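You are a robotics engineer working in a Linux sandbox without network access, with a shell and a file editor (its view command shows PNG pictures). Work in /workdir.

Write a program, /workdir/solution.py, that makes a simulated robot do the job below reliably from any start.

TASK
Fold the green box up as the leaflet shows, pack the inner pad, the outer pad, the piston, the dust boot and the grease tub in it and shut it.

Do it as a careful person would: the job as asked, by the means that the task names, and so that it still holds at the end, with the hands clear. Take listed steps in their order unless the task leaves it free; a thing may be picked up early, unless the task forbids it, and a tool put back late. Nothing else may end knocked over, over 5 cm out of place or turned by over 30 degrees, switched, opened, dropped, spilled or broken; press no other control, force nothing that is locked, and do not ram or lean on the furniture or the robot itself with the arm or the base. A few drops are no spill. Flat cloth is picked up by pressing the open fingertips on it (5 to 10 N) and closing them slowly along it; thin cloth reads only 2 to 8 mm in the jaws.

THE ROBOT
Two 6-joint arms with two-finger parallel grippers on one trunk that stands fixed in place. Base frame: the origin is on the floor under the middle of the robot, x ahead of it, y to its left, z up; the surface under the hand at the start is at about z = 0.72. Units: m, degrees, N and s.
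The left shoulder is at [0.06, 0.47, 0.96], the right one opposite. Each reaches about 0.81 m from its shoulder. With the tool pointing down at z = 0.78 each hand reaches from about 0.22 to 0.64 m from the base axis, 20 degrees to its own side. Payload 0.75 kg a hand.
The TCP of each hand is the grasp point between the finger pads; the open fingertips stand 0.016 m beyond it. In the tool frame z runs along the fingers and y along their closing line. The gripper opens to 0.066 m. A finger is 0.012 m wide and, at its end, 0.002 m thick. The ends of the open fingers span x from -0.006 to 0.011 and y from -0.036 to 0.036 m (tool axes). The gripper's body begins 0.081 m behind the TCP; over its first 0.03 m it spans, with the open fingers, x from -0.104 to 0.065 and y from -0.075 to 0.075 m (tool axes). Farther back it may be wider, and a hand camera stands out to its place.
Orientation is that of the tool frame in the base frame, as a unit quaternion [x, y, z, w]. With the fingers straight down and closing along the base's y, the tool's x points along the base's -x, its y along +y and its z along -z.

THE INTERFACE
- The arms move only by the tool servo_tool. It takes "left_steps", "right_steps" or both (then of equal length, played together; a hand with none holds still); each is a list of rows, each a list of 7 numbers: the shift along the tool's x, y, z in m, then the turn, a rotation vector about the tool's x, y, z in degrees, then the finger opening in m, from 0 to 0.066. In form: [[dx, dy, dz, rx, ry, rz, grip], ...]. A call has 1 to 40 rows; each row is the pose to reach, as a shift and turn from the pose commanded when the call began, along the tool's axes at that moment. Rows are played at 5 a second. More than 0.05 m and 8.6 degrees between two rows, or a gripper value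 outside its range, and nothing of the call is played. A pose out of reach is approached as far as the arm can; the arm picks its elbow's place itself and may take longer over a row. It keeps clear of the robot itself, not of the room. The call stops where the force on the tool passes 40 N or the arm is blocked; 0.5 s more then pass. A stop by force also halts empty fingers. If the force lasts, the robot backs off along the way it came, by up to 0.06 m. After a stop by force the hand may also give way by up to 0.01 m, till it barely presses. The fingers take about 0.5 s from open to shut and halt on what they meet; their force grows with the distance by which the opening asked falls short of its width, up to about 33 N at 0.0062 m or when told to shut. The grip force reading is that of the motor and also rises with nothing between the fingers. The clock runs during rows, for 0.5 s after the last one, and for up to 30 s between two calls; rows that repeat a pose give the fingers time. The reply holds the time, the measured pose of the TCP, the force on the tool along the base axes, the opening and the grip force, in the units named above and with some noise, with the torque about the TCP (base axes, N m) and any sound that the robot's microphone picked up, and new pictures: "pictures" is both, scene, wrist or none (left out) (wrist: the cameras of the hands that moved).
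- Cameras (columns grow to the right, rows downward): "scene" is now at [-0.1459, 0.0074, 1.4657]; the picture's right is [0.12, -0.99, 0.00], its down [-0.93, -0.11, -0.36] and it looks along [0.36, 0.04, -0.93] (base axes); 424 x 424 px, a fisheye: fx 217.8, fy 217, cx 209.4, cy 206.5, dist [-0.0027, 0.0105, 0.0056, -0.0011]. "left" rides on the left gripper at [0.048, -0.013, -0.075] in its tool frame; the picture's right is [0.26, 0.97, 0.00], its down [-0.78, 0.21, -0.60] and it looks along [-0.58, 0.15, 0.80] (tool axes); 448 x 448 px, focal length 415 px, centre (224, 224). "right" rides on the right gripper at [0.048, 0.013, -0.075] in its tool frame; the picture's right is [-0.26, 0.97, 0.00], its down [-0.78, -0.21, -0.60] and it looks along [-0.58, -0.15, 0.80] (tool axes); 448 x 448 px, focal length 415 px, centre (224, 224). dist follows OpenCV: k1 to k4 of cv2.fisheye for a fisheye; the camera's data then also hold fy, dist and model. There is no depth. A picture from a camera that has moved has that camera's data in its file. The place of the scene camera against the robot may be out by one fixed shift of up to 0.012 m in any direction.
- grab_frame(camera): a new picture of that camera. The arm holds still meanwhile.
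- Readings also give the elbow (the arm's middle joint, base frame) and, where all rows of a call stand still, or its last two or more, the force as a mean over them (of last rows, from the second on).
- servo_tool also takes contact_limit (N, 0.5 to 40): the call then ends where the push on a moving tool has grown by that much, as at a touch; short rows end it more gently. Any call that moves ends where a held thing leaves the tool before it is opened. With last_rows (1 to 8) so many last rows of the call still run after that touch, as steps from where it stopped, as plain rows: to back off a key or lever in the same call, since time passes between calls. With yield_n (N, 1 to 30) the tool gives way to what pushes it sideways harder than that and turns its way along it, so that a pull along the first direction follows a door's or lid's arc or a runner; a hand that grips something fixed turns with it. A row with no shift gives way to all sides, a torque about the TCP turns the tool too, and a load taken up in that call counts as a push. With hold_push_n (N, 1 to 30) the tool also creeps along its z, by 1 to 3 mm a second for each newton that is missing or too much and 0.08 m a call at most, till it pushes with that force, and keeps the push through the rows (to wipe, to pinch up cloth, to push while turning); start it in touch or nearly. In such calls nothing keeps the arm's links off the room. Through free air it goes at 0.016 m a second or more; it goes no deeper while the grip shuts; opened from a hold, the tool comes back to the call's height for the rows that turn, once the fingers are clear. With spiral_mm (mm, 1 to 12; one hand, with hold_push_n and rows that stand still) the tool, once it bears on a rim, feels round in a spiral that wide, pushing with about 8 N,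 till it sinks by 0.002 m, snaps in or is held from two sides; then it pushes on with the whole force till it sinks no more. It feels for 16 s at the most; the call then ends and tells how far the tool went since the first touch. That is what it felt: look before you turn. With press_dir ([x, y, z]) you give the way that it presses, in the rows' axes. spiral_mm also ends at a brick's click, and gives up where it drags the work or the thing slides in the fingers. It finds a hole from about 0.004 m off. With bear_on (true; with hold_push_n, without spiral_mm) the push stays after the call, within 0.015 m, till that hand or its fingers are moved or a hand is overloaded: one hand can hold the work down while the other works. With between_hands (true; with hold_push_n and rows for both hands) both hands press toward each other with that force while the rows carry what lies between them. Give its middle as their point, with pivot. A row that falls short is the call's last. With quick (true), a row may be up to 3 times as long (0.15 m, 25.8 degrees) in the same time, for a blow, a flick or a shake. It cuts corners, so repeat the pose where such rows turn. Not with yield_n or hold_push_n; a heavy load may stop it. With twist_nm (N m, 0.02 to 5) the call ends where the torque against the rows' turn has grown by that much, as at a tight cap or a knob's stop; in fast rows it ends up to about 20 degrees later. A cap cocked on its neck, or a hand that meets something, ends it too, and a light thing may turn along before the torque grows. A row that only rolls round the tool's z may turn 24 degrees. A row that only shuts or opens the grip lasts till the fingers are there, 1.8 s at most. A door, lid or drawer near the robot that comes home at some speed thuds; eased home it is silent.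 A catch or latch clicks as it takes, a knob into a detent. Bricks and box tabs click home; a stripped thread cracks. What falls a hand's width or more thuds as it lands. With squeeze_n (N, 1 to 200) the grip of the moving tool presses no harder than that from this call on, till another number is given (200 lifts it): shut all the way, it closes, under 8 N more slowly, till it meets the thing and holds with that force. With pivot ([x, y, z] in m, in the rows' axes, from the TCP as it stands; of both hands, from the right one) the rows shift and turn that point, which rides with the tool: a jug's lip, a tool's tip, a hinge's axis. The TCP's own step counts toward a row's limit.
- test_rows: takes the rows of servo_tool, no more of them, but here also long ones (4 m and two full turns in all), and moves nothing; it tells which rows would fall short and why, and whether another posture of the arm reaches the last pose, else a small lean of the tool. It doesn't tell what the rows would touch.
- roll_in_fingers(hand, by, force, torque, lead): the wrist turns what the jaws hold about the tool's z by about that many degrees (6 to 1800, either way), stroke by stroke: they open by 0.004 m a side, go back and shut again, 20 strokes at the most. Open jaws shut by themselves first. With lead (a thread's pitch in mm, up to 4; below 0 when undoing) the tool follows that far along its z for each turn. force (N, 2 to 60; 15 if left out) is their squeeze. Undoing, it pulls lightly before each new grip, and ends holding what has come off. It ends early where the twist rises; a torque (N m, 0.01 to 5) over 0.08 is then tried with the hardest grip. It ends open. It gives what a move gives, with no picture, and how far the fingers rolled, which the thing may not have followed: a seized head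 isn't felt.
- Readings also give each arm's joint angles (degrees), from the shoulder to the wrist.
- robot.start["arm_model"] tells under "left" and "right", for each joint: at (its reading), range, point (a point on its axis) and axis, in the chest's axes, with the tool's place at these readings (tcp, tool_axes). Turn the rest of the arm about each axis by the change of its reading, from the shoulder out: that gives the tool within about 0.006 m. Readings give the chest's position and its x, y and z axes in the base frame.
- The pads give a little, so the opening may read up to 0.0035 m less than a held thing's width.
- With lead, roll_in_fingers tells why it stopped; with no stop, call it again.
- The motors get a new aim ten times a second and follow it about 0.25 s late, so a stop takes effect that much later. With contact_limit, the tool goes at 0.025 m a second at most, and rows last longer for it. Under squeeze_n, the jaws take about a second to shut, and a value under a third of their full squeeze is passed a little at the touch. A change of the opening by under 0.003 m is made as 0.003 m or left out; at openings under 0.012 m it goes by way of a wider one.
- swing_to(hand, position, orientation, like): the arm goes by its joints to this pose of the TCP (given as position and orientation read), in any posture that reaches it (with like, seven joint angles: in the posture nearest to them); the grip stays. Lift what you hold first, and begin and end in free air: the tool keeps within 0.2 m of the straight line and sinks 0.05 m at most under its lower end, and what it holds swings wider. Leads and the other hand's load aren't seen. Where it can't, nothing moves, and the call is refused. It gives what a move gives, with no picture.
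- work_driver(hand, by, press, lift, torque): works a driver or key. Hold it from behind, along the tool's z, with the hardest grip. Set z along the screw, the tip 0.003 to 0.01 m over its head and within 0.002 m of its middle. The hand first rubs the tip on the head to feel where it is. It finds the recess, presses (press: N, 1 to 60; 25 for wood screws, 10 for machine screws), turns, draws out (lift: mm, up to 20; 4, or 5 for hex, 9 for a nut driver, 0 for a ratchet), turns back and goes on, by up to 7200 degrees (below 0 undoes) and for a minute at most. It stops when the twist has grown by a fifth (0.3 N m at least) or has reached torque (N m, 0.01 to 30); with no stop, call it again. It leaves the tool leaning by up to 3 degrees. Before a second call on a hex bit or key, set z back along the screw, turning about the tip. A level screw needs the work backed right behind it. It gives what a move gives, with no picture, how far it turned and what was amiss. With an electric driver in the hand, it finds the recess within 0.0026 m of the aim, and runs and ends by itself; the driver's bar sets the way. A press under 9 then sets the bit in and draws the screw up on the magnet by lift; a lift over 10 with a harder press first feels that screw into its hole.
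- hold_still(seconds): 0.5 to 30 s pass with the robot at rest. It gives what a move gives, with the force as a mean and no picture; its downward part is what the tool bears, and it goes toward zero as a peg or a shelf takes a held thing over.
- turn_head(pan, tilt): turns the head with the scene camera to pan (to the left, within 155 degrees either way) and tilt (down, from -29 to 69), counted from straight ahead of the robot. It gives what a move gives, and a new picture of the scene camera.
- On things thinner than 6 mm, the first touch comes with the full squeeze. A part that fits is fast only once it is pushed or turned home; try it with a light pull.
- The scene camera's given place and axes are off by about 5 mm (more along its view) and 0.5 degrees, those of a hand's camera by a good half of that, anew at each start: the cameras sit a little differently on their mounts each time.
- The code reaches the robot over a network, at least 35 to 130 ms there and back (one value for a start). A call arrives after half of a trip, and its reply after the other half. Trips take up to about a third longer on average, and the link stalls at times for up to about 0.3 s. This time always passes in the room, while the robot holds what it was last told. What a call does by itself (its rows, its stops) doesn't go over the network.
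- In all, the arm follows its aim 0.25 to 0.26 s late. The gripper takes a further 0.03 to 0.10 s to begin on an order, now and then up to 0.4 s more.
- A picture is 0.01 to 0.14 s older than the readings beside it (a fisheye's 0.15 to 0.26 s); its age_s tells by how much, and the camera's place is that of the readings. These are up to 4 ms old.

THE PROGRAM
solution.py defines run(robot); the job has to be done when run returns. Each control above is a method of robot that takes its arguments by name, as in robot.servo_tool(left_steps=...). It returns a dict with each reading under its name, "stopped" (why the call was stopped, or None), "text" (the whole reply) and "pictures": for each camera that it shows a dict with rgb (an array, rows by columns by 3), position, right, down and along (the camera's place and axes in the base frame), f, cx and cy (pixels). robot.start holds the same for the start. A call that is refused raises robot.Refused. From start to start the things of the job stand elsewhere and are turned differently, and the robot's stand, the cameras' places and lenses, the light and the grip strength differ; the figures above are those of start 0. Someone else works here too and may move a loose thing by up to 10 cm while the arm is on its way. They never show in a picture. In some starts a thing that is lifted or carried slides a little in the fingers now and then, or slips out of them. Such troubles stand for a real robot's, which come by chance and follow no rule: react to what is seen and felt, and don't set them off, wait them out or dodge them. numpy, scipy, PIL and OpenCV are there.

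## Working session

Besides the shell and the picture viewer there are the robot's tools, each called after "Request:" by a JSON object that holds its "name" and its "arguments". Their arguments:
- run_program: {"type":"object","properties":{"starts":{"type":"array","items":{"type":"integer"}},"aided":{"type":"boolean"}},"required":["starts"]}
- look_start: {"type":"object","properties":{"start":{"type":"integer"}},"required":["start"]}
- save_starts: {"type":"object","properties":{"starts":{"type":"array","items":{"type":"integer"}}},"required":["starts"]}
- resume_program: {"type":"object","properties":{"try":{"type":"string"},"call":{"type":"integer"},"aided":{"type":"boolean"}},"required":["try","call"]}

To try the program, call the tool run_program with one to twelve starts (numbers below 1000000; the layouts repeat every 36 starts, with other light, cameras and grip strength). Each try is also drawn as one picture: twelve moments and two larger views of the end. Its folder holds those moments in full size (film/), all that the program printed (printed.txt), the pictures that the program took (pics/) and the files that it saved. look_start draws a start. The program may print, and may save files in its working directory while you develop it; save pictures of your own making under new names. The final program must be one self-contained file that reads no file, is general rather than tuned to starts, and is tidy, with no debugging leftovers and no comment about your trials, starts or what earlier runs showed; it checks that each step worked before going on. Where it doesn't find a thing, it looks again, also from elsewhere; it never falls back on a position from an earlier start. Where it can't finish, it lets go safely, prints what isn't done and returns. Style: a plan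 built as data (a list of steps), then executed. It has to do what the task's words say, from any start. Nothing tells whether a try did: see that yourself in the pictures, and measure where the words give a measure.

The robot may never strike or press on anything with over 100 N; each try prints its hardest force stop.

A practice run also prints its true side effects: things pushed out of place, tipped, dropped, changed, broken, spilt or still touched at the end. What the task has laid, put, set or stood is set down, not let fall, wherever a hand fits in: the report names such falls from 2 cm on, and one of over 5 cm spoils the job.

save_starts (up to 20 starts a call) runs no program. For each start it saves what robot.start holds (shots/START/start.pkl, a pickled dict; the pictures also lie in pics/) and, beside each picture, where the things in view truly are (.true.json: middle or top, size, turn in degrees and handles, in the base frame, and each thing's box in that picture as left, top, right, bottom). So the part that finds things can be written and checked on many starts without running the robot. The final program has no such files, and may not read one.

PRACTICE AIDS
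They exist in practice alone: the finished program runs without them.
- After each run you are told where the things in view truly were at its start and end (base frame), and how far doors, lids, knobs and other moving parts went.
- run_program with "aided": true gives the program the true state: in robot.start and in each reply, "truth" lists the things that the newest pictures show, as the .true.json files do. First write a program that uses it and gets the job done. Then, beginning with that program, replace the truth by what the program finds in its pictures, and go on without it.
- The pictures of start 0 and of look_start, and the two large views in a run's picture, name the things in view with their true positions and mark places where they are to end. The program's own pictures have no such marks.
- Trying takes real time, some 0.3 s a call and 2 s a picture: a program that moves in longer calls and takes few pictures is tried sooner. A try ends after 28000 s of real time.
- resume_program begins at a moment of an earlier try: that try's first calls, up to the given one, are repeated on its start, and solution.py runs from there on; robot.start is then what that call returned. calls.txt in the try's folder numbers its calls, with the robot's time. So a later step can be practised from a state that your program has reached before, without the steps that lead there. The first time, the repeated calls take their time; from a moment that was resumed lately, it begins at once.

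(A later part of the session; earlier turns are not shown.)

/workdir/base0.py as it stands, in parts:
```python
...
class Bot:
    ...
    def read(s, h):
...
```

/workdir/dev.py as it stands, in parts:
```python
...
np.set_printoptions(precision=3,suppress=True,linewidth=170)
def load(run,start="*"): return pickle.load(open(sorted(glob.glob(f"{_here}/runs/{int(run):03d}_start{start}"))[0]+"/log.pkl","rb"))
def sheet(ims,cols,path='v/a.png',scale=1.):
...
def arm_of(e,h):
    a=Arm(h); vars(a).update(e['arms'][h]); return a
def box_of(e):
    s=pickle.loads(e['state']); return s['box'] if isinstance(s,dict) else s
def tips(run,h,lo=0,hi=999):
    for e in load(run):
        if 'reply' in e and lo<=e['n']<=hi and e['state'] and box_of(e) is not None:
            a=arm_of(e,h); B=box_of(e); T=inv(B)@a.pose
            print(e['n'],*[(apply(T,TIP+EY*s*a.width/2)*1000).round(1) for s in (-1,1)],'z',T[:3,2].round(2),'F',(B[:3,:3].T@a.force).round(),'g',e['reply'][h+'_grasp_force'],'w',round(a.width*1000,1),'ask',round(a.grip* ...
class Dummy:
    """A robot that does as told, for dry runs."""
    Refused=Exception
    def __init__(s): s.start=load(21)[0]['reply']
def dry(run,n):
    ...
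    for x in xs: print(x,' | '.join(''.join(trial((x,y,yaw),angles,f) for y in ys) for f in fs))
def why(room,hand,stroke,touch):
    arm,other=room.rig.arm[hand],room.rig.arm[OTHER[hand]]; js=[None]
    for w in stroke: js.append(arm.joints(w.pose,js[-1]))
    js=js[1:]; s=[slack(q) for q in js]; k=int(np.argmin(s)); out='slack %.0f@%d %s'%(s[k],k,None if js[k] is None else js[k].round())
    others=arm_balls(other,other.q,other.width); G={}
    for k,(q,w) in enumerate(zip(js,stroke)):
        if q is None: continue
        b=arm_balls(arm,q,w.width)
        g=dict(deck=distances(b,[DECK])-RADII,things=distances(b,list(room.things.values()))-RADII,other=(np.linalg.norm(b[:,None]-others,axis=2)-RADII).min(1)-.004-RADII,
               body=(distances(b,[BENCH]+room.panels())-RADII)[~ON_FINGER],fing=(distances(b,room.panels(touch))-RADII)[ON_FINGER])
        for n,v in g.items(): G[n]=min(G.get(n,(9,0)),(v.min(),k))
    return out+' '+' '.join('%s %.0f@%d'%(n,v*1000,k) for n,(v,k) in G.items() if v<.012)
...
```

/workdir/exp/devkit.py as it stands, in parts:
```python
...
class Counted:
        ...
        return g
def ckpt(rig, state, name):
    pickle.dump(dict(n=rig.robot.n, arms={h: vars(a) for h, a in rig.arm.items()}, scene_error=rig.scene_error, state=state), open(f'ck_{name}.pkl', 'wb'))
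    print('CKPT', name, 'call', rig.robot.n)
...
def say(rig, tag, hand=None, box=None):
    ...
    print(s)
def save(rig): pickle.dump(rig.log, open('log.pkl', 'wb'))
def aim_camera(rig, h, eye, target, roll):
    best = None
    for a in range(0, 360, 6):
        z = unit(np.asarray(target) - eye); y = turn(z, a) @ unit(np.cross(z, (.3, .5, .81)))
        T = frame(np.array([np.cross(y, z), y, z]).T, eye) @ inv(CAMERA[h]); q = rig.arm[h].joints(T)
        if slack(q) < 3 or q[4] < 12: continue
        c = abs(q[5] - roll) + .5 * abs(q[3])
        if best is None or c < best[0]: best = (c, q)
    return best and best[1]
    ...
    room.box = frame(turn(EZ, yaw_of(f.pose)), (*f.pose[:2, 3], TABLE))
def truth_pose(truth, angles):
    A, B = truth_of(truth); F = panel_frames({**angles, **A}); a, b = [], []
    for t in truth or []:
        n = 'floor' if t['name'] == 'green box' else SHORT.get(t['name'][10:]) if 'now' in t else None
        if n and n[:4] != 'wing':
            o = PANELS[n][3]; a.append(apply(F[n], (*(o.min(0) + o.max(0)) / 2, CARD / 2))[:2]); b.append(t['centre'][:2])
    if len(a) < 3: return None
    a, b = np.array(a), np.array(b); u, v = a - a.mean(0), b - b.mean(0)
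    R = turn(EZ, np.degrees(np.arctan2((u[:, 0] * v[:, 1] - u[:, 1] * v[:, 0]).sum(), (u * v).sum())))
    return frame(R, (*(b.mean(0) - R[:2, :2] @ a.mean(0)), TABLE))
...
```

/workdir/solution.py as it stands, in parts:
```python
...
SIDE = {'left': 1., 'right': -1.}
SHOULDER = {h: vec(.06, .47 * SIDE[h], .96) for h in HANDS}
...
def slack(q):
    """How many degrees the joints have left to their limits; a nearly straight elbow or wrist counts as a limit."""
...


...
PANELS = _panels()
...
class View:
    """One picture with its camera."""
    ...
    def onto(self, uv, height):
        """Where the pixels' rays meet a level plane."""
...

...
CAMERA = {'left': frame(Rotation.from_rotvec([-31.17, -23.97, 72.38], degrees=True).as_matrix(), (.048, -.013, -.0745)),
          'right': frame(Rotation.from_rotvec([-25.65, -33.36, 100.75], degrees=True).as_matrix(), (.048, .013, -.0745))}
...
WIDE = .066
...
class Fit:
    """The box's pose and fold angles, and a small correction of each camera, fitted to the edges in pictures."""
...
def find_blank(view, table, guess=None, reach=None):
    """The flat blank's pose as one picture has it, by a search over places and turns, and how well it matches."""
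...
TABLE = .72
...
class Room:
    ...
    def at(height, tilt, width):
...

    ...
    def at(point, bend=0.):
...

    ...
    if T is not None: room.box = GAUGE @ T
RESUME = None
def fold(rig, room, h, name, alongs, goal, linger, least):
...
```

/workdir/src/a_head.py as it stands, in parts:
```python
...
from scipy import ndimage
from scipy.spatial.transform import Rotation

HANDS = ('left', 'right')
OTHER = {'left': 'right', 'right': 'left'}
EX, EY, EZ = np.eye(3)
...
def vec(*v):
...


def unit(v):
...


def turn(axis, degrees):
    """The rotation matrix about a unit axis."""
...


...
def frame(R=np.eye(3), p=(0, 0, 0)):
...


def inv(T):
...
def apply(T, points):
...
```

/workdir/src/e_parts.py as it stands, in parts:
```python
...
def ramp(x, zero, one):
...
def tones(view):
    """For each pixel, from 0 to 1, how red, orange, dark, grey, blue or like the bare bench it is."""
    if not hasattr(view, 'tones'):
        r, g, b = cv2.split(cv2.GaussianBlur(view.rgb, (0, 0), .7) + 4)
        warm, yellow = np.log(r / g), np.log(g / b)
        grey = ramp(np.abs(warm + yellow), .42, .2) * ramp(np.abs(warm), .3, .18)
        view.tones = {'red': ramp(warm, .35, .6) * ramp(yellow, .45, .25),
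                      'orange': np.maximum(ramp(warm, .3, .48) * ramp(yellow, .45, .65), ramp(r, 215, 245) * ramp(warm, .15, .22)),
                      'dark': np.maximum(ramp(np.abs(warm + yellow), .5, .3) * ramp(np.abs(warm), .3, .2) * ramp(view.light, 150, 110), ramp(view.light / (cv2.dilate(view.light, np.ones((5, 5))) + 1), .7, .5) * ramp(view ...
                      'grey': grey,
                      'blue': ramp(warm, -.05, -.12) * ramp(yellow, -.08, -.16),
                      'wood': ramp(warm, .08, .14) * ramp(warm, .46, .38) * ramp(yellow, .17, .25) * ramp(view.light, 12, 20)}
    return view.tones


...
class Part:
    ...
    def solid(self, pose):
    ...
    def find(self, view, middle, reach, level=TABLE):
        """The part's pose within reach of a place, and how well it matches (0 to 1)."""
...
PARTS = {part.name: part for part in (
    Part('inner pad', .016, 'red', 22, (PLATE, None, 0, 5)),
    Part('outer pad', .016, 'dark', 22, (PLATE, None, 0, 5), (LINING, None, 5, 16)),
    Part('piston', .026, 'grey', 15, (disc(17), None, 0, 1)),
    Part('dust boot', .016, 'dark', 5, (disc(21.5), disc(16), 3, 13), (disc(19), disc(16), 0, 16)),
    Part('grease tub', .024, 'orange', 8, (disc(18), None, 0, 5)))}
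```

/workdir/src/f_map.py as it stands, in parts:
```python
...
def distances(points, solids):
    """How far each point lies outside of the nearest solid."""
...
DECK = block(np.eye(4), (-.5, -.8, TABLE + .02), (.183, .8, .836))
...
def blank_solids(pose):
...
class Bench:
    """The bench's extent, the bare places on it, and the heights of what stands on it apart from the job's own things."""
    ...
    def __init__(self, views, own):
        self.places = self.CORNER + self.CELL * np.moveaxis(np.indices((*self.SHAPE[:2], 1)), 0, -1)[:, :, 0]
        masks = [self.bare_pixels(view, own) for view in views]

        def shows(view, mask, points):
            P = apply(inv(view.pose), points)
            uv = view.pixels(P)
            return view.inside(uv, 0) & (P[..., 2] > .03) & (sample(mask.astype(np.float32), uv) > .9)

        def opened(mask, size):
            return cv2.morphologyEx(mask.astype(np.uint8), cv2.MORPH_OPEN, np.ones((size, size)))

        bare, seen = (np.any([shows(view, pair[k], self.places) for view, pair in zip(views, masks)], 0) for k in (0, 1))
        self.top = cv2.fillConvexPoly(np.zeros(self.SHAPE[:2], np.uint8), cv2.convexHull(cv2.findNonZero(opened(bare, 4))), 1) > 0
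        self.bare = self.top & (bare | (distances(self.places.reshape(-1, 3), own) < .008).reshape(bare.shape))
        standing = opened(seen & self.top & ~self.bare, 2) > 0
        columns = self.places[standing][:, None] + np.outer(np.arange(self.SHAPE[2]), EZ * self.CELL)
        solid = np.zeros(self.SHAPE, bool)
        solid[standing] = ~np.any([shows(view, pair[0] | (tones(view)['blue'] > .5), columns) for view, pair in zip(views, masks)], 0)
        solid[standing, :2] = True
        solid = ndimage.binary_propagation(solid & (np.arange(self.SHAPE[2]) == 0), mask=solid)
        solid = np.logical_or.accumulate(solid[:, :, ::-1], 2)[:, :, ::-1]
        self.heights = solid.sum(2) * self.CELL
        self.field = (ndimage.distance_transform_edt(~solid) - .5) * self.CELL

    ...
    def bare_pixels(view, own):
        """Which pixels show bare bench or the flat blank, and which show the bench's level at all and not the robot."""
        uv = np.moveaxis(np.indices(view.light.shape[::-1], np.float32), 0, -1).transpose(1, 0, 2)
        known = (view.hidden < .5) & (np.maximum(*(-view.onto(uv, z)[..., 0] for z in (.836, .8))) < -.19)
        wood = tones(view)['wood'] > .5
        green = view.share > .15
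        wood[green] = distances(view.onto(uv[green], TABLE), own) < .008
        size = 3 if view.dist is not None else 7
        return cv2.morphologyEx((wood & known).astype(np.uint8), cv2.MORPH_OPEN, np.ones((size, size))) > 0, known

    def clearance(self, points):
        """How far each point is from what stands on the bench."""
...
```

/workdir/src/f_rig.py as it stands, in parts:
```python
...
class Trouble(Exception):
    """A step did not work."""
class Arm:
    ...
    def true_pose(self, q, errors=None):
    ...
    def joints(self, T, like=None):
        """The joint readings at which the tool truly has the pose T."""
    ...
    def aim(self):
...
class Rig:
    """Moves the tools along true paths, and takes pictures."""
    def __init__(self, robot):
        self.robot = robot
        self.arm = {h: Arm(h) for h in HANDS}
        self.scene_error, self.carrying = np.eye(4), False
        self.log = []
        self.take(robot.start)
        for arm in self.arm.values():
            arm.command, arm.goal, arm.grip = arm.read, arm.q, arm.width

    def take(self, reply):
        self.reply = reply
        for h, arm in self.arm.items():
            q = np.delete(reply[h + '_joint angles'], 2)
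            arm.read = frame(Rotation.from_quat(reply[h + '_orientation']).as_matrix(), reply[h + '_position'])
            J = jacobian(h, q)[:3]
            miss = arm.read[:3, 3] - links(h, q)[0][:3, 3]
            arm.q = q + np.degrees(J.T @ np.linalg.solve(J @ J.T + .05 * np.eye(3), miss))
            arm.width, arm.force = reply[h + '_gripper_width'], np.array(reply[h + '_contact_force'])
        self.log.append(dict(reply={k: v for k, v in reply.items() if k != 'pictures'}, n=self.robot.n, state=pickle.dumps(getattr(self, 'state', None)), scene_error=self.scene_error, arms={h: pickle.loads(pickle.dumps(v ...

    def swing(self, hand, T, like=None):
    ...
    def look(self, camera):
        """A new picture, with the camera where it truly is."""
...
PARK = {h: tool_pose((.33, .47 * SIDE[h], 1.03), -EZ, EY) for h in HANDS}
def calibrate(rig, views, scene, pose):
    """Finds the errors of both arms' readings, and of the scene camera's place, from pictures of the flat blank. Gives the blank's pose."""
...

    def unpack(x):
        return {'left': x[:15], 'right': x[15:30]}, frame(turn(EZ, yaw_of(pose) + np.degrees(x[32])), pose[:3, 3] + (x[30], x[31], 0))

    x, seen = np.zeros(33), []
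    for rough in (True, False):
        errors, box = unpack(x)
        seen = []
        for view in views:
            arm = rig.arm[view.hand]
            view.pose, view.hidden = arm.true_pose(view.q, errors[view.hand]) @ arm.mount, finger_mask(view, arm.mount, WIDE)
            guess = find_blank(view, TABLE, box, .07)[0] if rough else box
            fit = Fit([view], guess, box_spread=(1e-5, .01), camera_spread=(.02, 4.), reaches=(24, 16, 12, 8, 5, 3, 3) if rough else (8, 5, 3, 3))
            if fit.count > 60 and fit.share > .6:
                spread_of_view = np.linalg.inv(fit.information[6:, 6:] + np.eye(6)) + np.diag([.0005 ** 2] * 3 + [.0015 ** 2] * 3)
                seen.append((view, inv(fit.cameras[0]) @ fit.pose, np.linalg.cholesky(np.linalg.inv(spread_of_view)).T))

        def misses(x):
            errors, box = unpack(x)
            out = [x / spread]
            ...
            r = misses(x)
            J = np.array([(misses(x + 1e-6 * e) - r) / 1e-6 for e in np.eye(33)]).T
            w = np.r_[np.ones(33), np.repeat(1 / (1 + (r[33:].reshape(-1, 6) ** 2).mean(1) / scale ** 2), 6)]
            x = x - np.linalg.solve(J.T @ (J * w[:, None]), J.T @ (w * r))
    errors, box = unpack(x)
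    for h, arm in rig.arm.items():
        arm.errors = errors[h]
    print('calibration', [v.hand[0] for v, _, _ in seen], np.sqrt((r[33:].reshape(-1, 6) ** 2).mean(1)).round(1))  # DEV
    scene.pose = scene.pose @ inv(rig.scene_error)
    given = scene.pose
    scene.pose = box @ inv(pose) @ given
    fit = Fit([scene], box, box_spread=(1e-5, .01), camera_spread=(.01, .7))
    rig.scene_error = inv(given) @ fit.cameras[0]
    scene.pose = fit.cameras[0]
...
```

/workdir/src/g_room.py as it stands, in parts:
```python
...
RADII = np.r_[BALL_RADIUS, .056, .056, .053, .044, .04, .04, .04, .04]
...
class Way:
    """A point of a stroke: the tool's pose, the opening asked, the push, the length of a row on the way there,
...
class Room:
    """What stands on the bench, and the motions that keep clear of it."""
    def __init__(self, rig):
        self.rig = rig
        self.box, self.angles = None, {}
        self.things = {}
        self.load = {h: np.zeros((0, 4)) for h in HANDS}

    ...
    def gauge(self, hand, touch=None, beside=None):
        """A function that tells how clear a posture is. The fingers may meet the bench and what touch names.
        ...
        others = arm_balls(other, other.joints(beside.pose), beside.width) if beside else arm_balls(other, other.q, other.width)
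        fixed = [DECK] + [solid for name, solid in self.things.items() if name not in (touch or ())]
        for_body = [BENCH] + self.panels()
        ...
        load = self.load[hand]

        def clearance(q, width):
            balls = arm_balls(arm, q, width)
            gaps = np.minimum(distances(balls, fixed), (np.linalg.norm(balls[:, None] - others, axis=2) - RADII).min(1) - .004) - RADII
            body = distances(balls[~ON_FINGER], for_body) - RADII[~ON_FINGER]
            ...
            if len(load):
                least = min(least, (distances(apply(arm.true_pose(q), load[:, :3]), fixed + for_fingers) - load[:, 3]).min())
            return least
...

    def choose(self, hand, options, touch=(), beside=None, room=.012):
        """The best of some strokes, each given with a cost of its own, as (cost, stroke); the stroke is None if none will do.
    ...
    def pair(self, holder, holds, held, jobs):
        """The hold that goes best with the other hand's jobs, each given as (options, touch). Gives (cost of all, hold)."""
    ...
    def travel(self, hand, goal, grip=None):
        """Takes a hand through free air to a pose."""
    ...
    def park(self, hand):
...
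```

View /workdir/v/a.png

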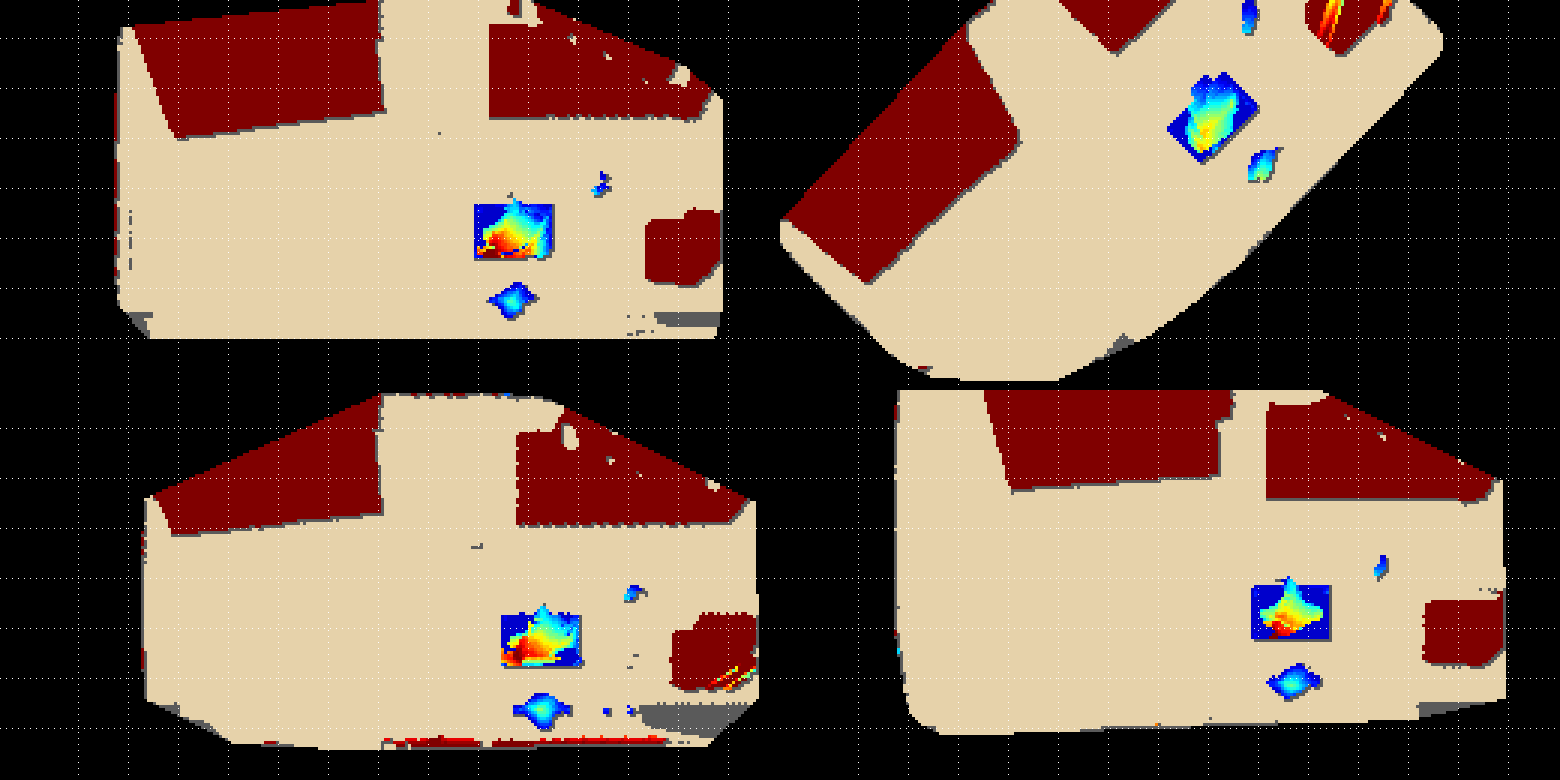

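```bash
cd /workdir && python3 - <<'E'
s=open('src/e_parts.py').read()
s=s.replace("""'wood': ramp(warm, .08, .14) * ramp(warm, .46, .38) * ramp(yellow, .17, .25) * ramp(view.light, 12, 20)}""",
"""'yellow': ramp(warm, -.05, .05) * ramp(warm, .46, .38) * ramp(yellow, .56, .66),
                      'wood': ramp(warm, .1, .16) * ramp(warm, .46, .38) * ramp(yellow, .17, .25) * ramp(yellow, .66, .56) * ramp(view.light, 12, 20)}""")
s=s.replace("how red, orange, dark, grey, blue or like the bare bench it is","how far it has each of the tones that tell the things on the bench apart")
open('src/e_parts.py','w').write(s)
s=open('src/f_map.py').read()
s=s.replace("standing = opened(seen & self.top & ~self.bare, 2) > 0","standing = opened(seen & ndimage.binary_erosion(self.top, iterations=3, border_value=1) & ~self.bare, 2) > 0")
s=s.replace("""Which pixels show bare bench or the flat blank, and""","""Which pixels show bare bench, a long strip of tape or the flat blank, and""")
s=s.replace("""        green = view.share > .15
""","""        count, strips = cv2.connectedComponents((tones(view)['yellow'] >= .5).astype(np.uint8))
        for k in np.flatnonzero(np.bincount(strips.ravel())[1:] > 30) + 1:
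            sides = cv2.minAreaRect(view.onto(uv[strips == k], TABLE)[:, :2].astype(np.float32))[1]
            wood[strips == k] = max(sides) > 2.5 * min(sides)
        green = view.share > .15
""")
open('src/f_map.py','w').write(s)
s=open('src/g_room.py').read()
s=s.replace("""        self.things = {}
""","""        self.bench, self.parts = None, {}
""")
s=s.replace("""fixed = [DECK] + [solid for name, solid in self.things.items() if name not in (touch or ())]""","""fixed = [DECK] + [PARTS[name].solid(pose) for name, pose in self.parts.items() if name not in (touch or ())]""")
s=s.replace("""            gaps = np.minimum(distances(balls, fixed), (np.linalg.norm(balls[:, None] - others, axis=2) - RADII).min(1) - .004) - RADII""",
"""            gaps = np.min([distances(balls, fixed), self.bench.clearance(balls), (cdist(balls, others) - RADII).min(1) - .004], 0) - RADII""")
s=s.replace("""                least = min(least, (distances(apply(arm.true_pose(q), load[:, :3]), fixed + for_fingers) - load[:, 3]).min())""",
"""                held = apply(arm.true_pose(q), load[:, :3])
                least = min(least, (np.minimum(distances(held, fixed + for_fingers), self.bench.clearance(held)) - load[:, 3]).min())""")
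open('src/g_room.py','w').write(s)
s=open('src/a_head.py').read().replace("from scipy.spatial.transform","from scipy.spatial.distance import cdist\nfrom scipy.spatial.transform"); open('src/a_head.py','w').write(s)
E
cat > src/h_survey.py <<'E'


# ---------------------------------------------------------------- looking round

# Camera places for the calibration, in the blank's axes: the eye, the point looked at, and the wrist's roll.
CALIBRATION = {'left': (((-.06, .16, .27), (0, .1, 0), -70), ((0, .1, .3), (0, 0, 0), 0), ((-.05, .12, .28), (0, .05, 0), 80)),
               'right': (((-.02, -.2, .26), (0, -.03, 0), -60), ((-.14, -.2, .22), (0, -.03, 0), 0), ((-.1, -.16, .27), (0, 0, 0), 70))}
# Views of the bench, in the robot's axes: the hand, the eye, and the place looked at.
OVERVIEW = (('right', (.4, -.1, 1.1), (.33, -.1)), ('right', (.36, -.2, 1.1), (.53, -.1)), ('right', (.42, -.32, 1.1), (.36, -.38)),
            ('right', (.42, -.58, 1.), (.44, -.22)), ('left', (.4, .2, 1.1), (.55, .08)), ('left', (.38, .08, 1.), (.4, -.3)))
FURTHER_VIEWS = [('left' if y > .02 else 'right', (min(x, .4), y + (.1 if y > .02 else -.1), 1.08), (x, y))
                 for y in (-.15, .05, -.35, .25, .45, -.55) for x in (.28, .45, .62)]
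SURE = .68


def camera_poses(hand, eye, target, step=30):
    """Tool poses that put a hand's camera at a place, looking at a point."""
    z = unit(np.asarray(target) - eye)
    for roll in range(0, 360, step):
        y = turn(z, roll) @ unit(np.cross(z, (.3, .5, .81)))
        yield frame(np.array([np.cross(y, z), y, z]).T, eye) @ inv(CAMERA[hand])


def look_from(room, hand, options):
    """A picture from the best of some poses, each given with a cost; None if the hand gets to none of them."""
    stroke = room.choose(hand, [(cost, [Way(pose, WIDE)]) for cost, pose in options], None, room=.025)[1]
    if stroke is None:
        return None
    room.travel(hand, stroke[0].pose, WIDE)
    return room.rig.look(hand)


def look_at(room, hand, eye, target, roll=0):
    """A picture of a point from about a place, with the wrist rolled about so far."""
    arm, options = room.rig.arm[hand], []
    if room.gauge(OTHER[hand]) and room.rig.arm[OTHER[hand]].aim[1, 3] * SIDE[hand] > -.3:
        room.park(OTHER[hand])
    for back in (0, .2, .4):
        for pose in camera_poses(hand, eye + back * (SHOULDER[hand] + (.25, 0, .15) - eye), target, 12):
            q = arm.joints(pose)
            if slack(q) > 4 and q[4] > 12:
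                options.append((5 * back + abs(q[5] - roll) / 60 + abs(q[3]) / 120, pose))
    return look_from(room, hand, options)


def blank_from_head(rig):
    """A picture by the head in which the flat blank shows well, and the blank's pose in it."""
    for pan, tilt in ((10, 58), (35, 55), (-20, 55)):
        rig.take(rig.robot.turn_head(pan=pan, tilt=tilt))
        scene = View(rig.reply['pictures']['scene'])
        pose, match = find_blank(scene, TABLE)
        if match > .4:
            return scene, Fit([scene], pose, box_spread=(.02, 5), camera_spread=(1e-4, .01)).pose
    raise Trouble('the blank is not in sight')


def get_bearings(room):
    """Finds the blank, and calibrates both arms on it. Does that again if the blank was moved meanwhile."""
    rig = room.rig
    for hand in HANDS:
        rig.swing(hand, PARK[hand])
    scene, pose = blank_from_head(rig)
    for _ in range(3):
        room.box, room.bench, views = pose, Bench([scene], blank_solids(pose)), []
        for hand in HANDS:
            views += [look_at(room, hand, apply(pose, eye), apply(pose, target), roll) for eye, target, roll in CALIBRATION[hand]]
            room.park(hand)
        before, (scene, pose) = pose, blank_from_head(rig)
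        if np.abs(apply(inv(before) @ pose, PANELS['lid'][1]) - PANELS['lid'][1]).max() < .004:
            room.box, used = calibrate(rig, list(filter(None, views)), scene, pose)
            if min(used.values()) > 1:
                room.views = [scene, *filter(None, views)]
                return
            scene, pose = blank_from_head(rig)
    raise Trouble('the arms could not be calibrated on the blank')


def survey(room):
    """Finds the parts, and maps the rest of the bench."""
    views, found = room.views, {name: (None, 0.) for name in PARTS}
    for k, (hand, eye, target) in enumerate([*OVERVIEW, *FURTHER_VIEWS]):
        if k >= len(OVERVIEW) and min(score for _, score in found.values()) > SURE:
            break
        view = look_at(room, hand, vec(*eye), vec(*target, TABLE))
        if view:
            views.append(view)
            for name, part in PARTS.items():
                found[name] = max(found[name], part.find(view, target, .26), key=lambda pair: pair[1])
    print('parts', {n: (p is not None and p[:2, 3].round(3).tolist(), round(float(s), 2)) for n, (p, s) in found.items()}, len(views))  # DEV
    missing = [name for name, (_, score) in found.items() if score < SURE]
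    if missing:
        raise Trouble('not in sight: ' + ', '.join(missing))
    room.parts = {name: pose for name, (pose, _) in found.items()}
    room.bench = Bench(views, blank_solids(room.box) + [PARTS[name].solid(pose) for name, pose in room.parts.items()])
    for hand in HANDS:
        room.park(hand)
E
sed -i 's/    if room.gauge(OTHER\[hand\]) and room.rig/    if room.rig/' src/h_survey.py
python3 - <<'E'
s=open('/workdir/src/f_rig.py').read()
s=s.replace("""    scene.pose = scene.pose @ inv(rig.scene_error)
    given = scene.pose
""","""    for view in views:
        view.pose = rig.arm[view.hand].true_pose(view.q) @ rig.arm[view.hand].mount
    given = scene.pose
""")
s=s.replace("state=pickle.dumps(getattr(self, 'state', None))","state=dump_state(self)")
open('/workdir/src/f_rig.py','w').write(s)
s=open('/workdir/src/g_room.py').read()
s=s.replace("        self.rig = rig\n","        self.rig = rig\n        rig.room = self  # DEV\n")
s=s.replace("self.bench, self.parts = None, {}","self.bench, self.parts, self.views = None, {}, []")
open('/workdir/src/g_room.py','w').write(s)
s=open('/workdir/exp/devkit.py').read()
a=s.index('def aim_camera'); b=s.index('def truth_pose')
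s=s[:a]+'''def dump_state(rig):
    room = getattr(rig, 'room', None)
    if room is None: return None
    return pickle.dumps({k: v for k, v in vars(room).items() if k not in ('rig', 'bench', 'views', 'note')})
def pack_bench(b): return dict(top=b.top, bare=b.bare, heights=np.round(b.heights / b.CELL).astype(np.uint8))
def unpack_bench(d):
    b = Bench.__new__(Bench); b.top, b.bare, b.heights = d['top'], d['bare'], d['heights'] * Bench.CELL
    b.places = b.CORNER + b.CELL * np.moveaxis(np.indices((*b.SHAPE[:2], 1)), 0, -1)[:, :, 0]
    b.field = (ndimage.distance_transform_edt(np.arange(b.SHAPE[2]) >= d['heights'][..., None]) - .5) * b.CELL
    return b
def lab(robot):
    if RESUME is None:
        rig = Rig(Counted(robot)); return rig, Room(rig)
    d = pickle.loads(zlib.decompress(base64.b64decode(RESUME)))
    rig = Rig(Counted(robot, d['n'])); room = Room(rig)
    for h, a in rig.arm.items(): vars(a).update(d['arms'][h])
    rig.scene_error = d['scene_error']; vars(room).update(d['state']); room.bench = unpack_bench(d['bench'])
    return rig, room
def save(rig):
    if getattr(rig.room, 'bench', None): rig.log.append(dict(bench=pack_bench(rig.room.bench)))
    pickle.dump(rig.log, open('log.pkl', 'wb'))
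def sync(rig, room, tag='', hand=None): say(rig, tag, hand, room.box)
'''+s[b:]
a=s.index('def ckpt'); b=s.index('SHORT =')
s=s[:a]+s[b:]
s=s.replace("def save(rig): pickle.dump(rig.log, open('log.pkl', 'wb'))\n","")
s=s[:s.index('GAUGE =')]
open('/workdir/exp/devkit.py','w').write(s)
E
cat > build.sh <<'E'
#!/bin/bash
# build.sh exp/X.py [RUN START CALL|last]
cd /workdir; cat src/[a-y]_*.py exp/devkit.py > solution.py
if [ -n "$2" ]; then python3 - $2 $3 $4 >> solution.py <<'P'
import sys,glob,zlib,base64,pickle
f=glob.glob(f'/workdir/runs/{int(sys.argv[1]):03d}_start{sys.argv[2]}')[0]; A=pickle.load(open(f+'/log.pkl','rb'))
e=[e for e in A if 'reply' in e and (sys.argv[3]=='last' or e['n']<=int(sys.argv[3]))][-1]
n=[int(l.split()[0]) for l in open(f+'/calls.txt') if l.split()[0].isdigit() and abs(float(l.split()[1])-e['reply']['time'])<.06 and 'grab' not in l][-1]
b=pickle.dumps(dict(n=n,arms=e['arms'],scene_error=e['scene_error'],state=pickle.loads(e['state']),bench=A[-1]['bench']))
print('RESUME =',repr(base64.b64encode(zlib.compress(b)).decode())); print('try',f.split('/')[-1],'call',n,file=sys.stderr)
P
else echo 'RESUME = None' >> solution.py; fi
cat $1 >> solution.py; python3 -m py_compile solution.py
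E
cat > exp/s2.py <<'E'
def run(robot):
    rig, room = lab(robot)
    try:
        get_bearings(room); survey(room); print('time', rig.reply['time'])
    except Exception as e:
        import traceback; traceback.print_exc()
    save(rig)
E
./build.sh exp/s2.py; grep -n "things" src/*.py
```

```text
src/e_parts.py:9:    """For each pixel, from 0 to 1, how far it has each of the tones that tell the things on the bench apart."""
src/f_map.py:28:    """The bench's extent, the bare places on it, and the heights of what stands on it apart from the job's own things."""
```

Request:
{"name": "run_program", "arguments": {"starts": [0,2,17,24]}}

```text
start 0: the program ran to its end; ended at 62 s after 33 calls; force stops 0; side effects: none; picture: runs/065_start0/film.png
truly, at the start (base frame, m): green box middle [0.376, 0.179, 0.721], turned -1.0 degrees; inner pad middle [0.486, -0.064, 0.728], turned 117.0 degrees; green box inside top [0.376, 0.181, 0.723], turned -1.0 degrees; outer pad middle [0.583, -0.132, 0.728], turned 77.0 degrees; piston middle [0.508, -0.175, 0.733], turned 29.0 degrees; dust boot middle [0.361, -0.133, 0.728], turned -50.0 degrees; grease tub middle [0.39, -0.053, 0.732], turned -138.0 degrees; green box left side middle [0.251, 0.18, 0.721], turned to 0.0 degrees (shut 90.0, open 0.0); green box front wall middle [0.375, 0.078, 0.721], turned to -0.0 degrees (shut 90.0, open 0.0); green box left front ear middle [0.25, 0.078, 0.721], turned to -0.0 degrees (shut 90.0, open 0.0); green box wall top middle [0.375, 0.051, 0.721], turned to -0.0 degrees (shut 90.0, open 0.0); green box inner wall middle [0.374, 0.024, 0.721], turned to -0.0 degrees (shut 90.0, open 0.0); green box back wall middle [0.378, 0.28, 0.721], turned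 to -0.0 degrees (shut 90.0, open 0.0); green box left back ear middle [0.252, 0.281, 0.721], turned to 0.0 degrees (shut 90.0, open 0.0); coolant outlet middle [0.283, -0.273, 0.749], turned -90.0 degrees; green box right side middle [0.502, 0.177, 0.721], turned to 0.0 degrees (shut 90.0, open 0.0)
truly, at the end (base frame, m): green box middle [0.376, 0.179, 0.721], turned -1.0 degrees; inner pad middle [0.486, -0.064, 0.728], turned 117.0 degrees; green box inside top [0.376, 0.181, 0.723], turned -1.0 degrees; outer pad middle [0.583, -0.132, 0.728], turned 77.0 degrees; piston middle [0.508, -0.175, 0.733], turned 29.0 degrees; dust boot middle [0.361, -0.133, 0.728], turned -50.0 degrees; grease tub middle [0.39, -0.053, 0.732], turned -138.0 degrees; new thermostat middle [0.368, -0.443, 0.745], turned -90.0 degrees; green box lid flap middle [0.38, 0.466, 0.721], turned to 0.0 degrees (shut 90.0, open 0.0); gold flange nut middle [0.278, -0.453, 0.725], turned -61.0 degrees; gold flange nut middle [0.278, -0.403, 0.725], turned -61.0 degrees; green box lid middle [0.379, 0.375, 0.721], turned to 0.0 degrees (shut 90.0, open 0.0); green box left lid wing middle [0.263, 0.38, 0.721], turned to 0.0 degrees (shut 90.0, open 0.0); scrap tray middle [0.378, -0.593, 0.735], turned -90.0 degrees; rusty thermostat middle [0.498, -0.443, 0.745], turned -90.0 degrees; green box right lid wing middle [0.494, 0.377, 0.721], turned to 0.0 degrees (shut 90.0, open 0.0)
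truly, parts that move: green box left side turns from 90 (shut) to 0 (open) degrees: 0 at the start, 0 to 0 on the way, 0 at the end; green box front wall turns from 90 (shut) to 0 (open) degrees: -0 at the start, -0 to -0 on the way, -0 at the end; green box left front ear turns from 90 (shut) to 0 (open) degrees: -0 at the start, -0 to -0 on the way, -0 at the end; green box wall top turns from 90 (shut) to 0 (open) degrees: -0 at the start, -0 to -0 on the way, -0 at the end; green box inner wall turns from 90 (shut) to 0 (open) degrees: -0 at the start, -0 to -0 on the way, -0 at the end; green box back wall turns from 90 (shut) to 0 (open) degrees: -0 at the start, -0 to -0 on the way, -0 at the end; green box left back ear turns from 90 (shut) to 0 (open) degrees: 0 at the start, 0 to 0 on the way, 0 at the end; green box right side turns from 90 (shut) to 0 (open) degrees: 0 at the start, 0 to 0 on the way, 0 at the end
calibration ['l', 'l', 'l', 'r', 'r', 'r'] [0.1 0.2 0.2 0.3 0.5 0.5]
parts {'inner pad': ([0.48, -0.061], 0.92), 'outer pad': ([0.578, -0.128], 0.84), 'piston': ([0.503, -0.172], 0.94), 'dust boot': ([0.355, -0.13], 0.87), 'grease tub': ([0.384, -0.051], 0.86)} 12
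time 61.6

start 2: the program ran to its end; ended at 82 s after 41 calls; force stops 0; side effects: none; picture: runs/065_start2/film.png
truly, at the start (base frame, m): green box middle [0.308, 0.183, 0.721], turned 51.0 degrees; inner pad middle [0.478, -0.069, 0.728], turned 57.0 degrees; green box inside top [0.306, 0.184, 0.723], turned 51.0 degrees; outer pad middle [0.608, 0.072, 0.728], turned 152.0 degrees; piston middle [0.592, -0.079, 0.733], turned -5.0 degrees; dust boot middle [0.515, -0.148, 0.728], turned -23.0 degrees; grease tub middle [0.533, 0.032, 0.732], turned -35.0 degrees; green box right side middle [0.388, 0.28, 0.721], turned to 0.0 degrees (shut 90.0, open 0.0); green box front wall middle [0.386, 0.119, 0.721], turned to -0.0 degrees (shut 90.0, open 0.0); green box right front ear middle [0.467, 0.214, 0.721], turned to -0.0 degrees (shut 90.0, open 0.0); green box wall top middle [0.407, 0.101, 0.721], turned to -0.0 degrees (shut 90.0, open 0.0); green box back wall middle [0.23, 0.247, 0.721], turned to -0.0 degrees (shut 90.0, open 0.0); green box inner wall middle [0.427, 0.084, 0.721], turned to -0.0 degrees (shut 90.0, open 0.0); green box right back ear middle [0.31, 0.343, 0.721], turned to 0.0 degrees (shut 90.0, open 0.0); green box left side middle [0.228, 0.086, 0.721], turned to 0.0 degrees (shut 90.0, open 0.0); green box left front ear middle [0.307, 0.021, 0.721], turned to -0.0 degrees (shut 90.0, open 0.0)
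truly, at the end (base frame, m): green box middle [0.308, 0.183, 0.721], turned 51.0 degrees; inner pad middle [0.478, -0.069, 0.728], turned 57.0 degrees; green box inside top [0.306, 0.184, 0.723], turned 51.0 degrees; outer pad middle [0.608, 0.072, 0.728], turned 152.0 degrees; piston middle [0.592, -0.079, 0.733], turned -5.0 degrees; dust boot middle [0.515, -0.148, 0.728], turned -23.0 degrees; grease tub middle [0.533, 0.032, 0.732], turned -35.0 degrees; green box right lid wing middle [0.227, 0.398, 0.721], turned to 0.0 degrees (shut 90.0, open 0.0); green box right back ear middle [0.31, 0.343, 0.721], turned to 0.0 degrees (shut 90.0, open 0.0); green box right side middle [0.388, 0.28, 0.721], turned to 0.0 degrees (shut 90.0, open 0.0); green box lid middle [0.156, 0.307, 0.721], turned to 0.0 degrees (shut 90.0, open 0.0); green box back wall middle [0.23, 0.247, 0.721], turned to -0.0 degrees (shut 90.0, open 0.0); leaflet middle [0.64, 0.36, 0.853], turned -56.0 degrees; green box right front ear middle [0.467, 0.214, 0.721], turned to -0.0 degrees (shut 90.0, open 0.0)
truly, parts that move: green box right side turns from 90 (shut) to 0 (open) degrees: 0 at the start, 0 to 0 on the way, 0 at the end; green box front wall turns from 90 (shut) to 0 (open) degrees: -0 at the start, -0 to -0 on the way, -0 at the end; green box right front ear turns from 90 (shut) to 0 (open) degrees: -0 at the start, -0 to -0 on the way, -0 at the end; green box wall top turns from 90 (shut) to 0 (open) degrees: -0 at the start, -0 to -0 on the way, -0 at the end; green box back wall turns from 90 (shut) to 0 (open) degrees: -0 at the start, -0 to -0 on the way, -0 at the end; green box inner wall turns from 90 (shut) to 0 (open) degrees: -0 at the start, -0 to -0 on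 the way, -0 at the end; green box right back ear turns from 90 (shut) to 0 (open) degrees: 0 at the start, 0 to 0 on the way, 0 at the end; green box left side turns from 90 (shut) to 0 (open) degrees: 0 at the start, 0 to 0 on the way, 0 at the end
calibration ['l', 'l', 'r', 'r', 'r'] [0.1 0.1 0.3 0.3 0.4]
parts {'inner pad': ([0.486, -0.071], 0.93), 'outer pad': ([0.617, 0.069], 0.8), 'piston': ([0.6, -0.081], 0.69), 'dust boot': ([0.522, -0.149], 0.93), 'grease tub': ([0.543, 0.03], 0.91)} 13
time 81.5

start 17: the program ran to its end; ended at 58 s after 33 calls; force stops 0; side effects: none; picture: runs/065_start17/film.png
truly, at the start (base frame, m): green box middle [0.433, 0.109, 0.721], turned -3.0 degrees; inner pad middle [0.274, -0.047, 0.728], turned 151.0 degrees; green box inside top [0.433, 0.111, 0.723], turned -3.0 degrees; outer pad middle [0.416, -0.133, 0.728], turned 27.0 degrees; piston middle [0.252, -0.162, 0.733], turned 159.0 degrees; dust boot middle [0.59, -0.194, 0.728], turned 90.0 degrees; grease tub middle [0.508, -0.15, 0.732], turned -98.0 degrees; coolant outlet middle [0.283, -0.273, 0.749], turned -90.0 degrees; rusty thermostat middle [0.498, -0.443, 0.745], turned -90.0 degrees; new thermostat middle [0.368, -0.443, 0.745], turned -90.0 degrees; green box left side middle [0.307, 0.116, 0.721], turned to 0.0 degrees (shut 90.0, open 0.0); green box left back ear middle [0.313, 0.216, 0.721], turned to 0.0 degrees (shut 90.0, open 0.0); green box left front ear middle [0.303, 0.013, 0.721], turned to -0.0 degrees (shut 90.0, open 0.0); green box back wall middle [0.438, 0.21, 0.721], turned to -0.0 degrees (shut 90.0, open 0.0); green box front wall middle [0.428, 0.009, 0.721], turned to -0.0 degrees (shut 90.0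, open 0.0); green box left lid wing middle [0.328, 0.314, 0.721], turned to 0.0 degrees (shut 90.0, open 0.0)
truly, at the end (base frame, m): green box middle [0.433, 0.109, 0.721], turned -3.0 degrees; inner pad middle [0.274, -0.047, 0.728], turned 151.0 degrees; green box inside top [0.433, 0.111, 0.723], turned -3.0 degrees; outer pad middle [0.416, -0.133, 0.728], turned 27.0 degrees; piston middle [0.252, -0.162, 0.733], turned 159.0 degrees; dust boot middle [0.59, -0.194, 0.728], turned 90.0 degrees; grease tub middle [0.508, -0.15, 0.732], turned -98.0 degrees; new thermostat middle [0.368, -0.443, 0.745], turned -90.0 degrees; gold flange nut middle [0.278, -0.453, 0.725], turned -61.0 degrees; gold flange nut middle [0.278, -0.403, 0.725], turned -61.0 degrees; scrap tray middle [0.378, -0.593, 0.735], turned -90.0 degrees; rusty thermostat middle [0.498, -0.443, 0.745], turned -90.0 degrees; green box lid flap middle [0.447, 0.396, 0.721], turned to 0.0 degrees (shut 90.0, open 0.0); green box left lid wing middle [0.328, 0.314, 0.721], turned to 0.0 degrees (shut 90.0, open 0.0); coolant outlet middle [0.283, -0.273, 0.749], turned -90.0 degrees; green box lid middle [0.443, 0.305, 0.721], turned to 0.0 degrees (shut 90.0, open 0.0)
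truly, parts that move: green box left side turns from 90 (shut) to 0 (open) degrees: 0 at the start, 0 to 0 on the way, 0 at the end; green box left back ear turns from 90 (shut) to 0 (open) degrees: 0 at the start, 0 to 0 on the way, 0 at the end; green box left front ear turns from 90 (shut) to 0 (open) degrees: -0 at the start, -0 to -0 on the way, -0 at the end; green box back wall turns from 90 (shut) to 0 (open) degrees: -0 at the start, -0 to -0 on the way, -0 at the end; green box front wall turns from 90 (shut) to 0 (open) degrees: -0 at the start, -0 to -0 on the way, -0 at the end; green box left lid wing turns from 90 (shut) to 0 (open) degrees: 0 at the start, 0 to 0 on the way, 0 at the end; green box lid flap turns from 90 (shut) to 0 (open) degrees: 0 at the start, 0 to 0 on the way, 0 at the end; green box inner wall turns from 90 (shut) to 0 (open) degrees: -0 at the start, -0 to -0 on the way, -0 at the end
calibration ['l', 'l', 'l', 'r', 'r', 'r'] [0.4 0.3 0.2 0.1 0.4 0.3]
parts {'inner pad': ([0.269, -0.042], 0.91), 'outer pad': ([0.413, -0.129], 0.91), 'piston': ([0.25, -0.158], 0.76), 'dust boot': ([0.586, -0.188], 0.85), 'grease tub': ([0.503, -0.146], 0.91)} 12
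time 58.3

start 24: the program ran to its end; ended at 19 s after 12 calls; force stops 0; side effects: none; picture: runs/065_start24/film.png
truly, at the start (base frame, m): green box middle [0.395, 0.221, 0.721], turned 28.0 degrees; inner pad middle [0.336, -0.036, 0.728], turned 2.0 degrees; green box inside top [0.395, 0.222, 0.723], turned 28.0 degrees; outer pad middle [0.487, -0.067, 0.728], turned -98.0 degrees; piston middle [0.279, -0.113, 0.733], turned 145.0 degrees; dust boot middle [0.598, -0.104, 0.728], turned -71.0 degrees; grease tub middle [0.529, -0.203, 0.732], turned 116.0 degrees; coolant outlet middle [0.283, -0.273, 0.749], turned -90.0 degrees; green box left side middle [0.284, 0.162, 0.721], turned to 0.0 degrees (shut 90.0, open 0.0); green box left front ear middle [0.332, 0.072, 0.721], turned to -0.0 degrees (shut 90.0, open 0.0); green box front wall middle [0.442, 0.132, 0.721], turned to -0.0 degrees (shut 90.0, open 0.0); green box left back ear middle [0.238, 0.251, 0.721], turned to 0.0 degrees (shut 90.0, open 0.0); green box wall top middle [0.455, 0.107, 0.721], turned to -0.0 degrees (shut 90.0, open 0.0); green box back wall middle [0.349, 0.31, 0.721], turned to -0.0 degrees (shut 90.0, open 0.0); green box inner wall middle [0.468, 0.084, 0.721], turned to -0.0 degrees (shut 90.0, open 0.0); new thermostat middle [0.368, -0.443, 0.745], turned -90.0 degrees
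truly, at the end (base frame, m): green box middle [0.395, 0.221, 0.721], turned 28.0 degrees; inner pad middle [0.336, -0.036, 0.728], turned 2.0 degrees; green box inside top [0.395, 0.222, 0.723], turned 28.0 degrees; outer pad middle [0.487, -0.067, 0.728], turned -98.0 degrees; piston middle [0.279, -0.113, 0.733], turned 145.0 degrees; dust boot middle [0.598, -0.104, 0.728], turned -71.0 degrees; grease tub middle [0.529, -0.203, 0.732], turned 116.0 degrees; new thermostat middle [0.368, -0.443, 0.745], turned -90.0 degrees; green box lid flap middle [0.262, 0.475, 0.721], turned to 0.0 degrees (shut 90.0, open 0.0); green box right lid wing middle [0.405, 0.451, 0.721], turned to 0.0 degrees (shut 90.0, open 0.0); green box lid middle [0.304, 0.395, 0.721], turned to -0.0 degrees (shut 90.0, open 0.0); scrap tray middle [0.378, -0.593, 0.735], turned -90.0 degrees; rusty thermostat middle [0.498, -0.443, 0.745], turned -90.0 degrees; green box back wall middle [0.349, 0.31, 0.721], turned to -0.0 degrees (shut 90.0, open 0.0); green box right back ear middle [0.46, 0.368, 0.721], turned to 0.0 degrees (shut 90.0, open 0.0); coolant outlet middle [0.283, -0.273, 0.749], turned -90.0 degrees
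truly, parts that move: green box left side turns from 90 (shut) to 0 (open) degrees: 0 at the start, 0 to 0 on the way, 0 at the end; green box left front ear turns from 90 (shut) to 0 (open) degrees: -0 at the start, -0 to -0 on the way, -0 at the end; green box front wall turns from 90 (shut) to 0 (open) degrees: -0 at the start, -0 to -0 on the way, -0 at the end; green box left back ear turns from 90 (shut) to 0 (open) degrees: 0 at the start, 0 to 0 on the way, 0 at the end; green box wall top turns from 90 (shut) to 0 (open) degrees: -0 at the start, -0 to -0 on the way, -0 at the end; green box back wall turns from 90 (shut) to 0 (open) degrees: -0 at the start, -0 to -0 on the way, -0 at the end; green box inner wall turns from 90 (shut) to 0 (open) degrees: -0 at the start, -0 to -0 on the way, -0 at the end; green box right lid wing turns from 90 (shut) to 0 (open) degrees: 0 at the start, 0 to 0 on the way, 0 at the end
Traceback (most recent call last):
  File "solution.py", line 1775, in run
    get_bearings(room); survey(room); print('time', rig.reply['time'])
    ~~~~~~~~~~~~^^^^^^
  File "solution.py", line 1148, in get_bearings
    views += [look_at(room, hand, apply(pose, eye), apply(pose, target), roll) for eye, target, roll in CALIBRATION[hand]]
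              ~~~~~~~^^^^^^^^^^^^^^^^^^^^^^^^^^^^^^^^^^^^^^^^^^^^^^^^^^^^^^^^^
  File "solution.py", line 1125, in look_at
    return look_from(room, hand, options)
  File "solution.py", line 1111, in look_from
    room.travel(hand, stroke[0].pose, WIDE)
    ~~~~~~~~~~~^^^^^^^^^^^^^^^^^^^^^^^^^^^^
  File "solution.py", line 1074, in travel
    raise Trouble(f'the {hand} hand finds no free way')
<run_path>.Trouble: the right hand finds no free way
```

```bash
cd /workdir && python3 - <<'E'
s=open('dev.py').read()
s=s.replace("def load(run","exec(open(_here+'/exp/devkit.py').read())\ndef load(run",1)
a=s.index('def box_of'); b=s.index('def tips')
s=s[:a]+"def box_of(e):\n    s=pickle.loads(e['state']); return s['box'] if isinstance(s,dict) else s\n"+s[b:]
a=s.index('class Dummy'); b=s.index('def why(')
s=s[:a]+'''def dry(run,start,n=9999):
    A=load(run,start); e=[e for e in A if 'reply' in e and e['n']<=n][-1]
    rig=Rig.__new__(Rig); rig.arm={h:arm_of(e,h) for h in HANDS}; rig.log=[]; rig.carrying=False; rig.reply=e['reply']; rig.rows=0; rig.trace=[]; rig.scene_error=e['scene_error']
    def send(tracks,**o):
        rig.rows+=max(map(len,tracks.values()))+3
        for h,t in tracks.items():
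            a=rig.arm[h]; a.command,a.grip=t[-1]; a.q=a.goal; a.width=a.grip
        return True
    rig.send=send; rig.look=lambda c:None; rig.wait=lambda s:setattr(rig,"rows",rig.rows+5*s); room=Room(rig); vars(room).update(pickle.loads(e['state'])); room.bench=unpack_bench(A[-1]['bench'])
    return rig,room
def sync(*a): pass
_base={}
def fresh(box,angles,src=(65,0),parts=False):
    if src not in _base: _base[src]=dry(*src)
    rig,room=_base[src]; room.box=frame(turn(EZ,box[2]),(box[0],box[1],TABLE)); room.angles=dict(angles)
    if not parts: room.parts={}
    for h,a in rig.arm.items(): a.q=a.goal=a.joints(PARK[h]); a.command=PARK[h]; a.grip=a.width=0.
    return rig,room
def trial(box,angles,f,src=(65,0)):
    import io,contextlib,re
    rig,room=fresh(box,angles,src); o=io.StringIO()
    with contextlib.redirect_stdout(o):
        try: r=f(room)
        except Trouble as e: r=np.inf
    if r is None: r=sum(map(float,re.findall(r'cost (\\S+)',o.getvalue())))
    return '  -  ' if r>99 else '%5.1f'%r
def table(title,angles,fs,xs=(.36,.38,.40,.42),ys=(-.02,.02,.06,.1,.14,.18),yaw=0,src=(65,0)):
    print(title,'yaw',yaw,'| y',ys)
    for x in xs: print('%.2f'%x,' | '.join(''.join(trial((x,y,yaw),angles,f,src) for y in ys) for f in fs),flush=True)
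def map_picture(b,k=3):
    im=cv2.applyColorMap(np.clip(b.heights*255/.16,0,255).astype(np.uint8),cv2.COLORMAP_JET)[...,::-1].copy()
    im[b.heights==0]=(90,90,90); im[b.bare]=(230,210,170); im[~b.top]=0
    im=cv2.resize(im[::-1,::-1],None,fx=k,fy=k,interpolation=cv2.INTER_NEAREST)
    for y in np.arange(-.7,.7,.1): im[::6,int((.757-y)/.006*k)]=255 if abs(y)>.01 else (255,0,255)
    for x in np.arange(.2,.8,.1): im[int((.877-x)/.006*k),::6]=255
    return im
'''+s[b:]
s=s.replace("things=distances(b,list(room.things.values()))-RADII","things=room.bench.clearance(b)-RADII")
open('dev.py','w').write(s)
E
python3 -c "
from dev import *
sheet([map_picture(unpack_bench(load(65,s)[-1]['bench'])) for s in (0,2,17,24)],2)"
```

```text
(no output)
```

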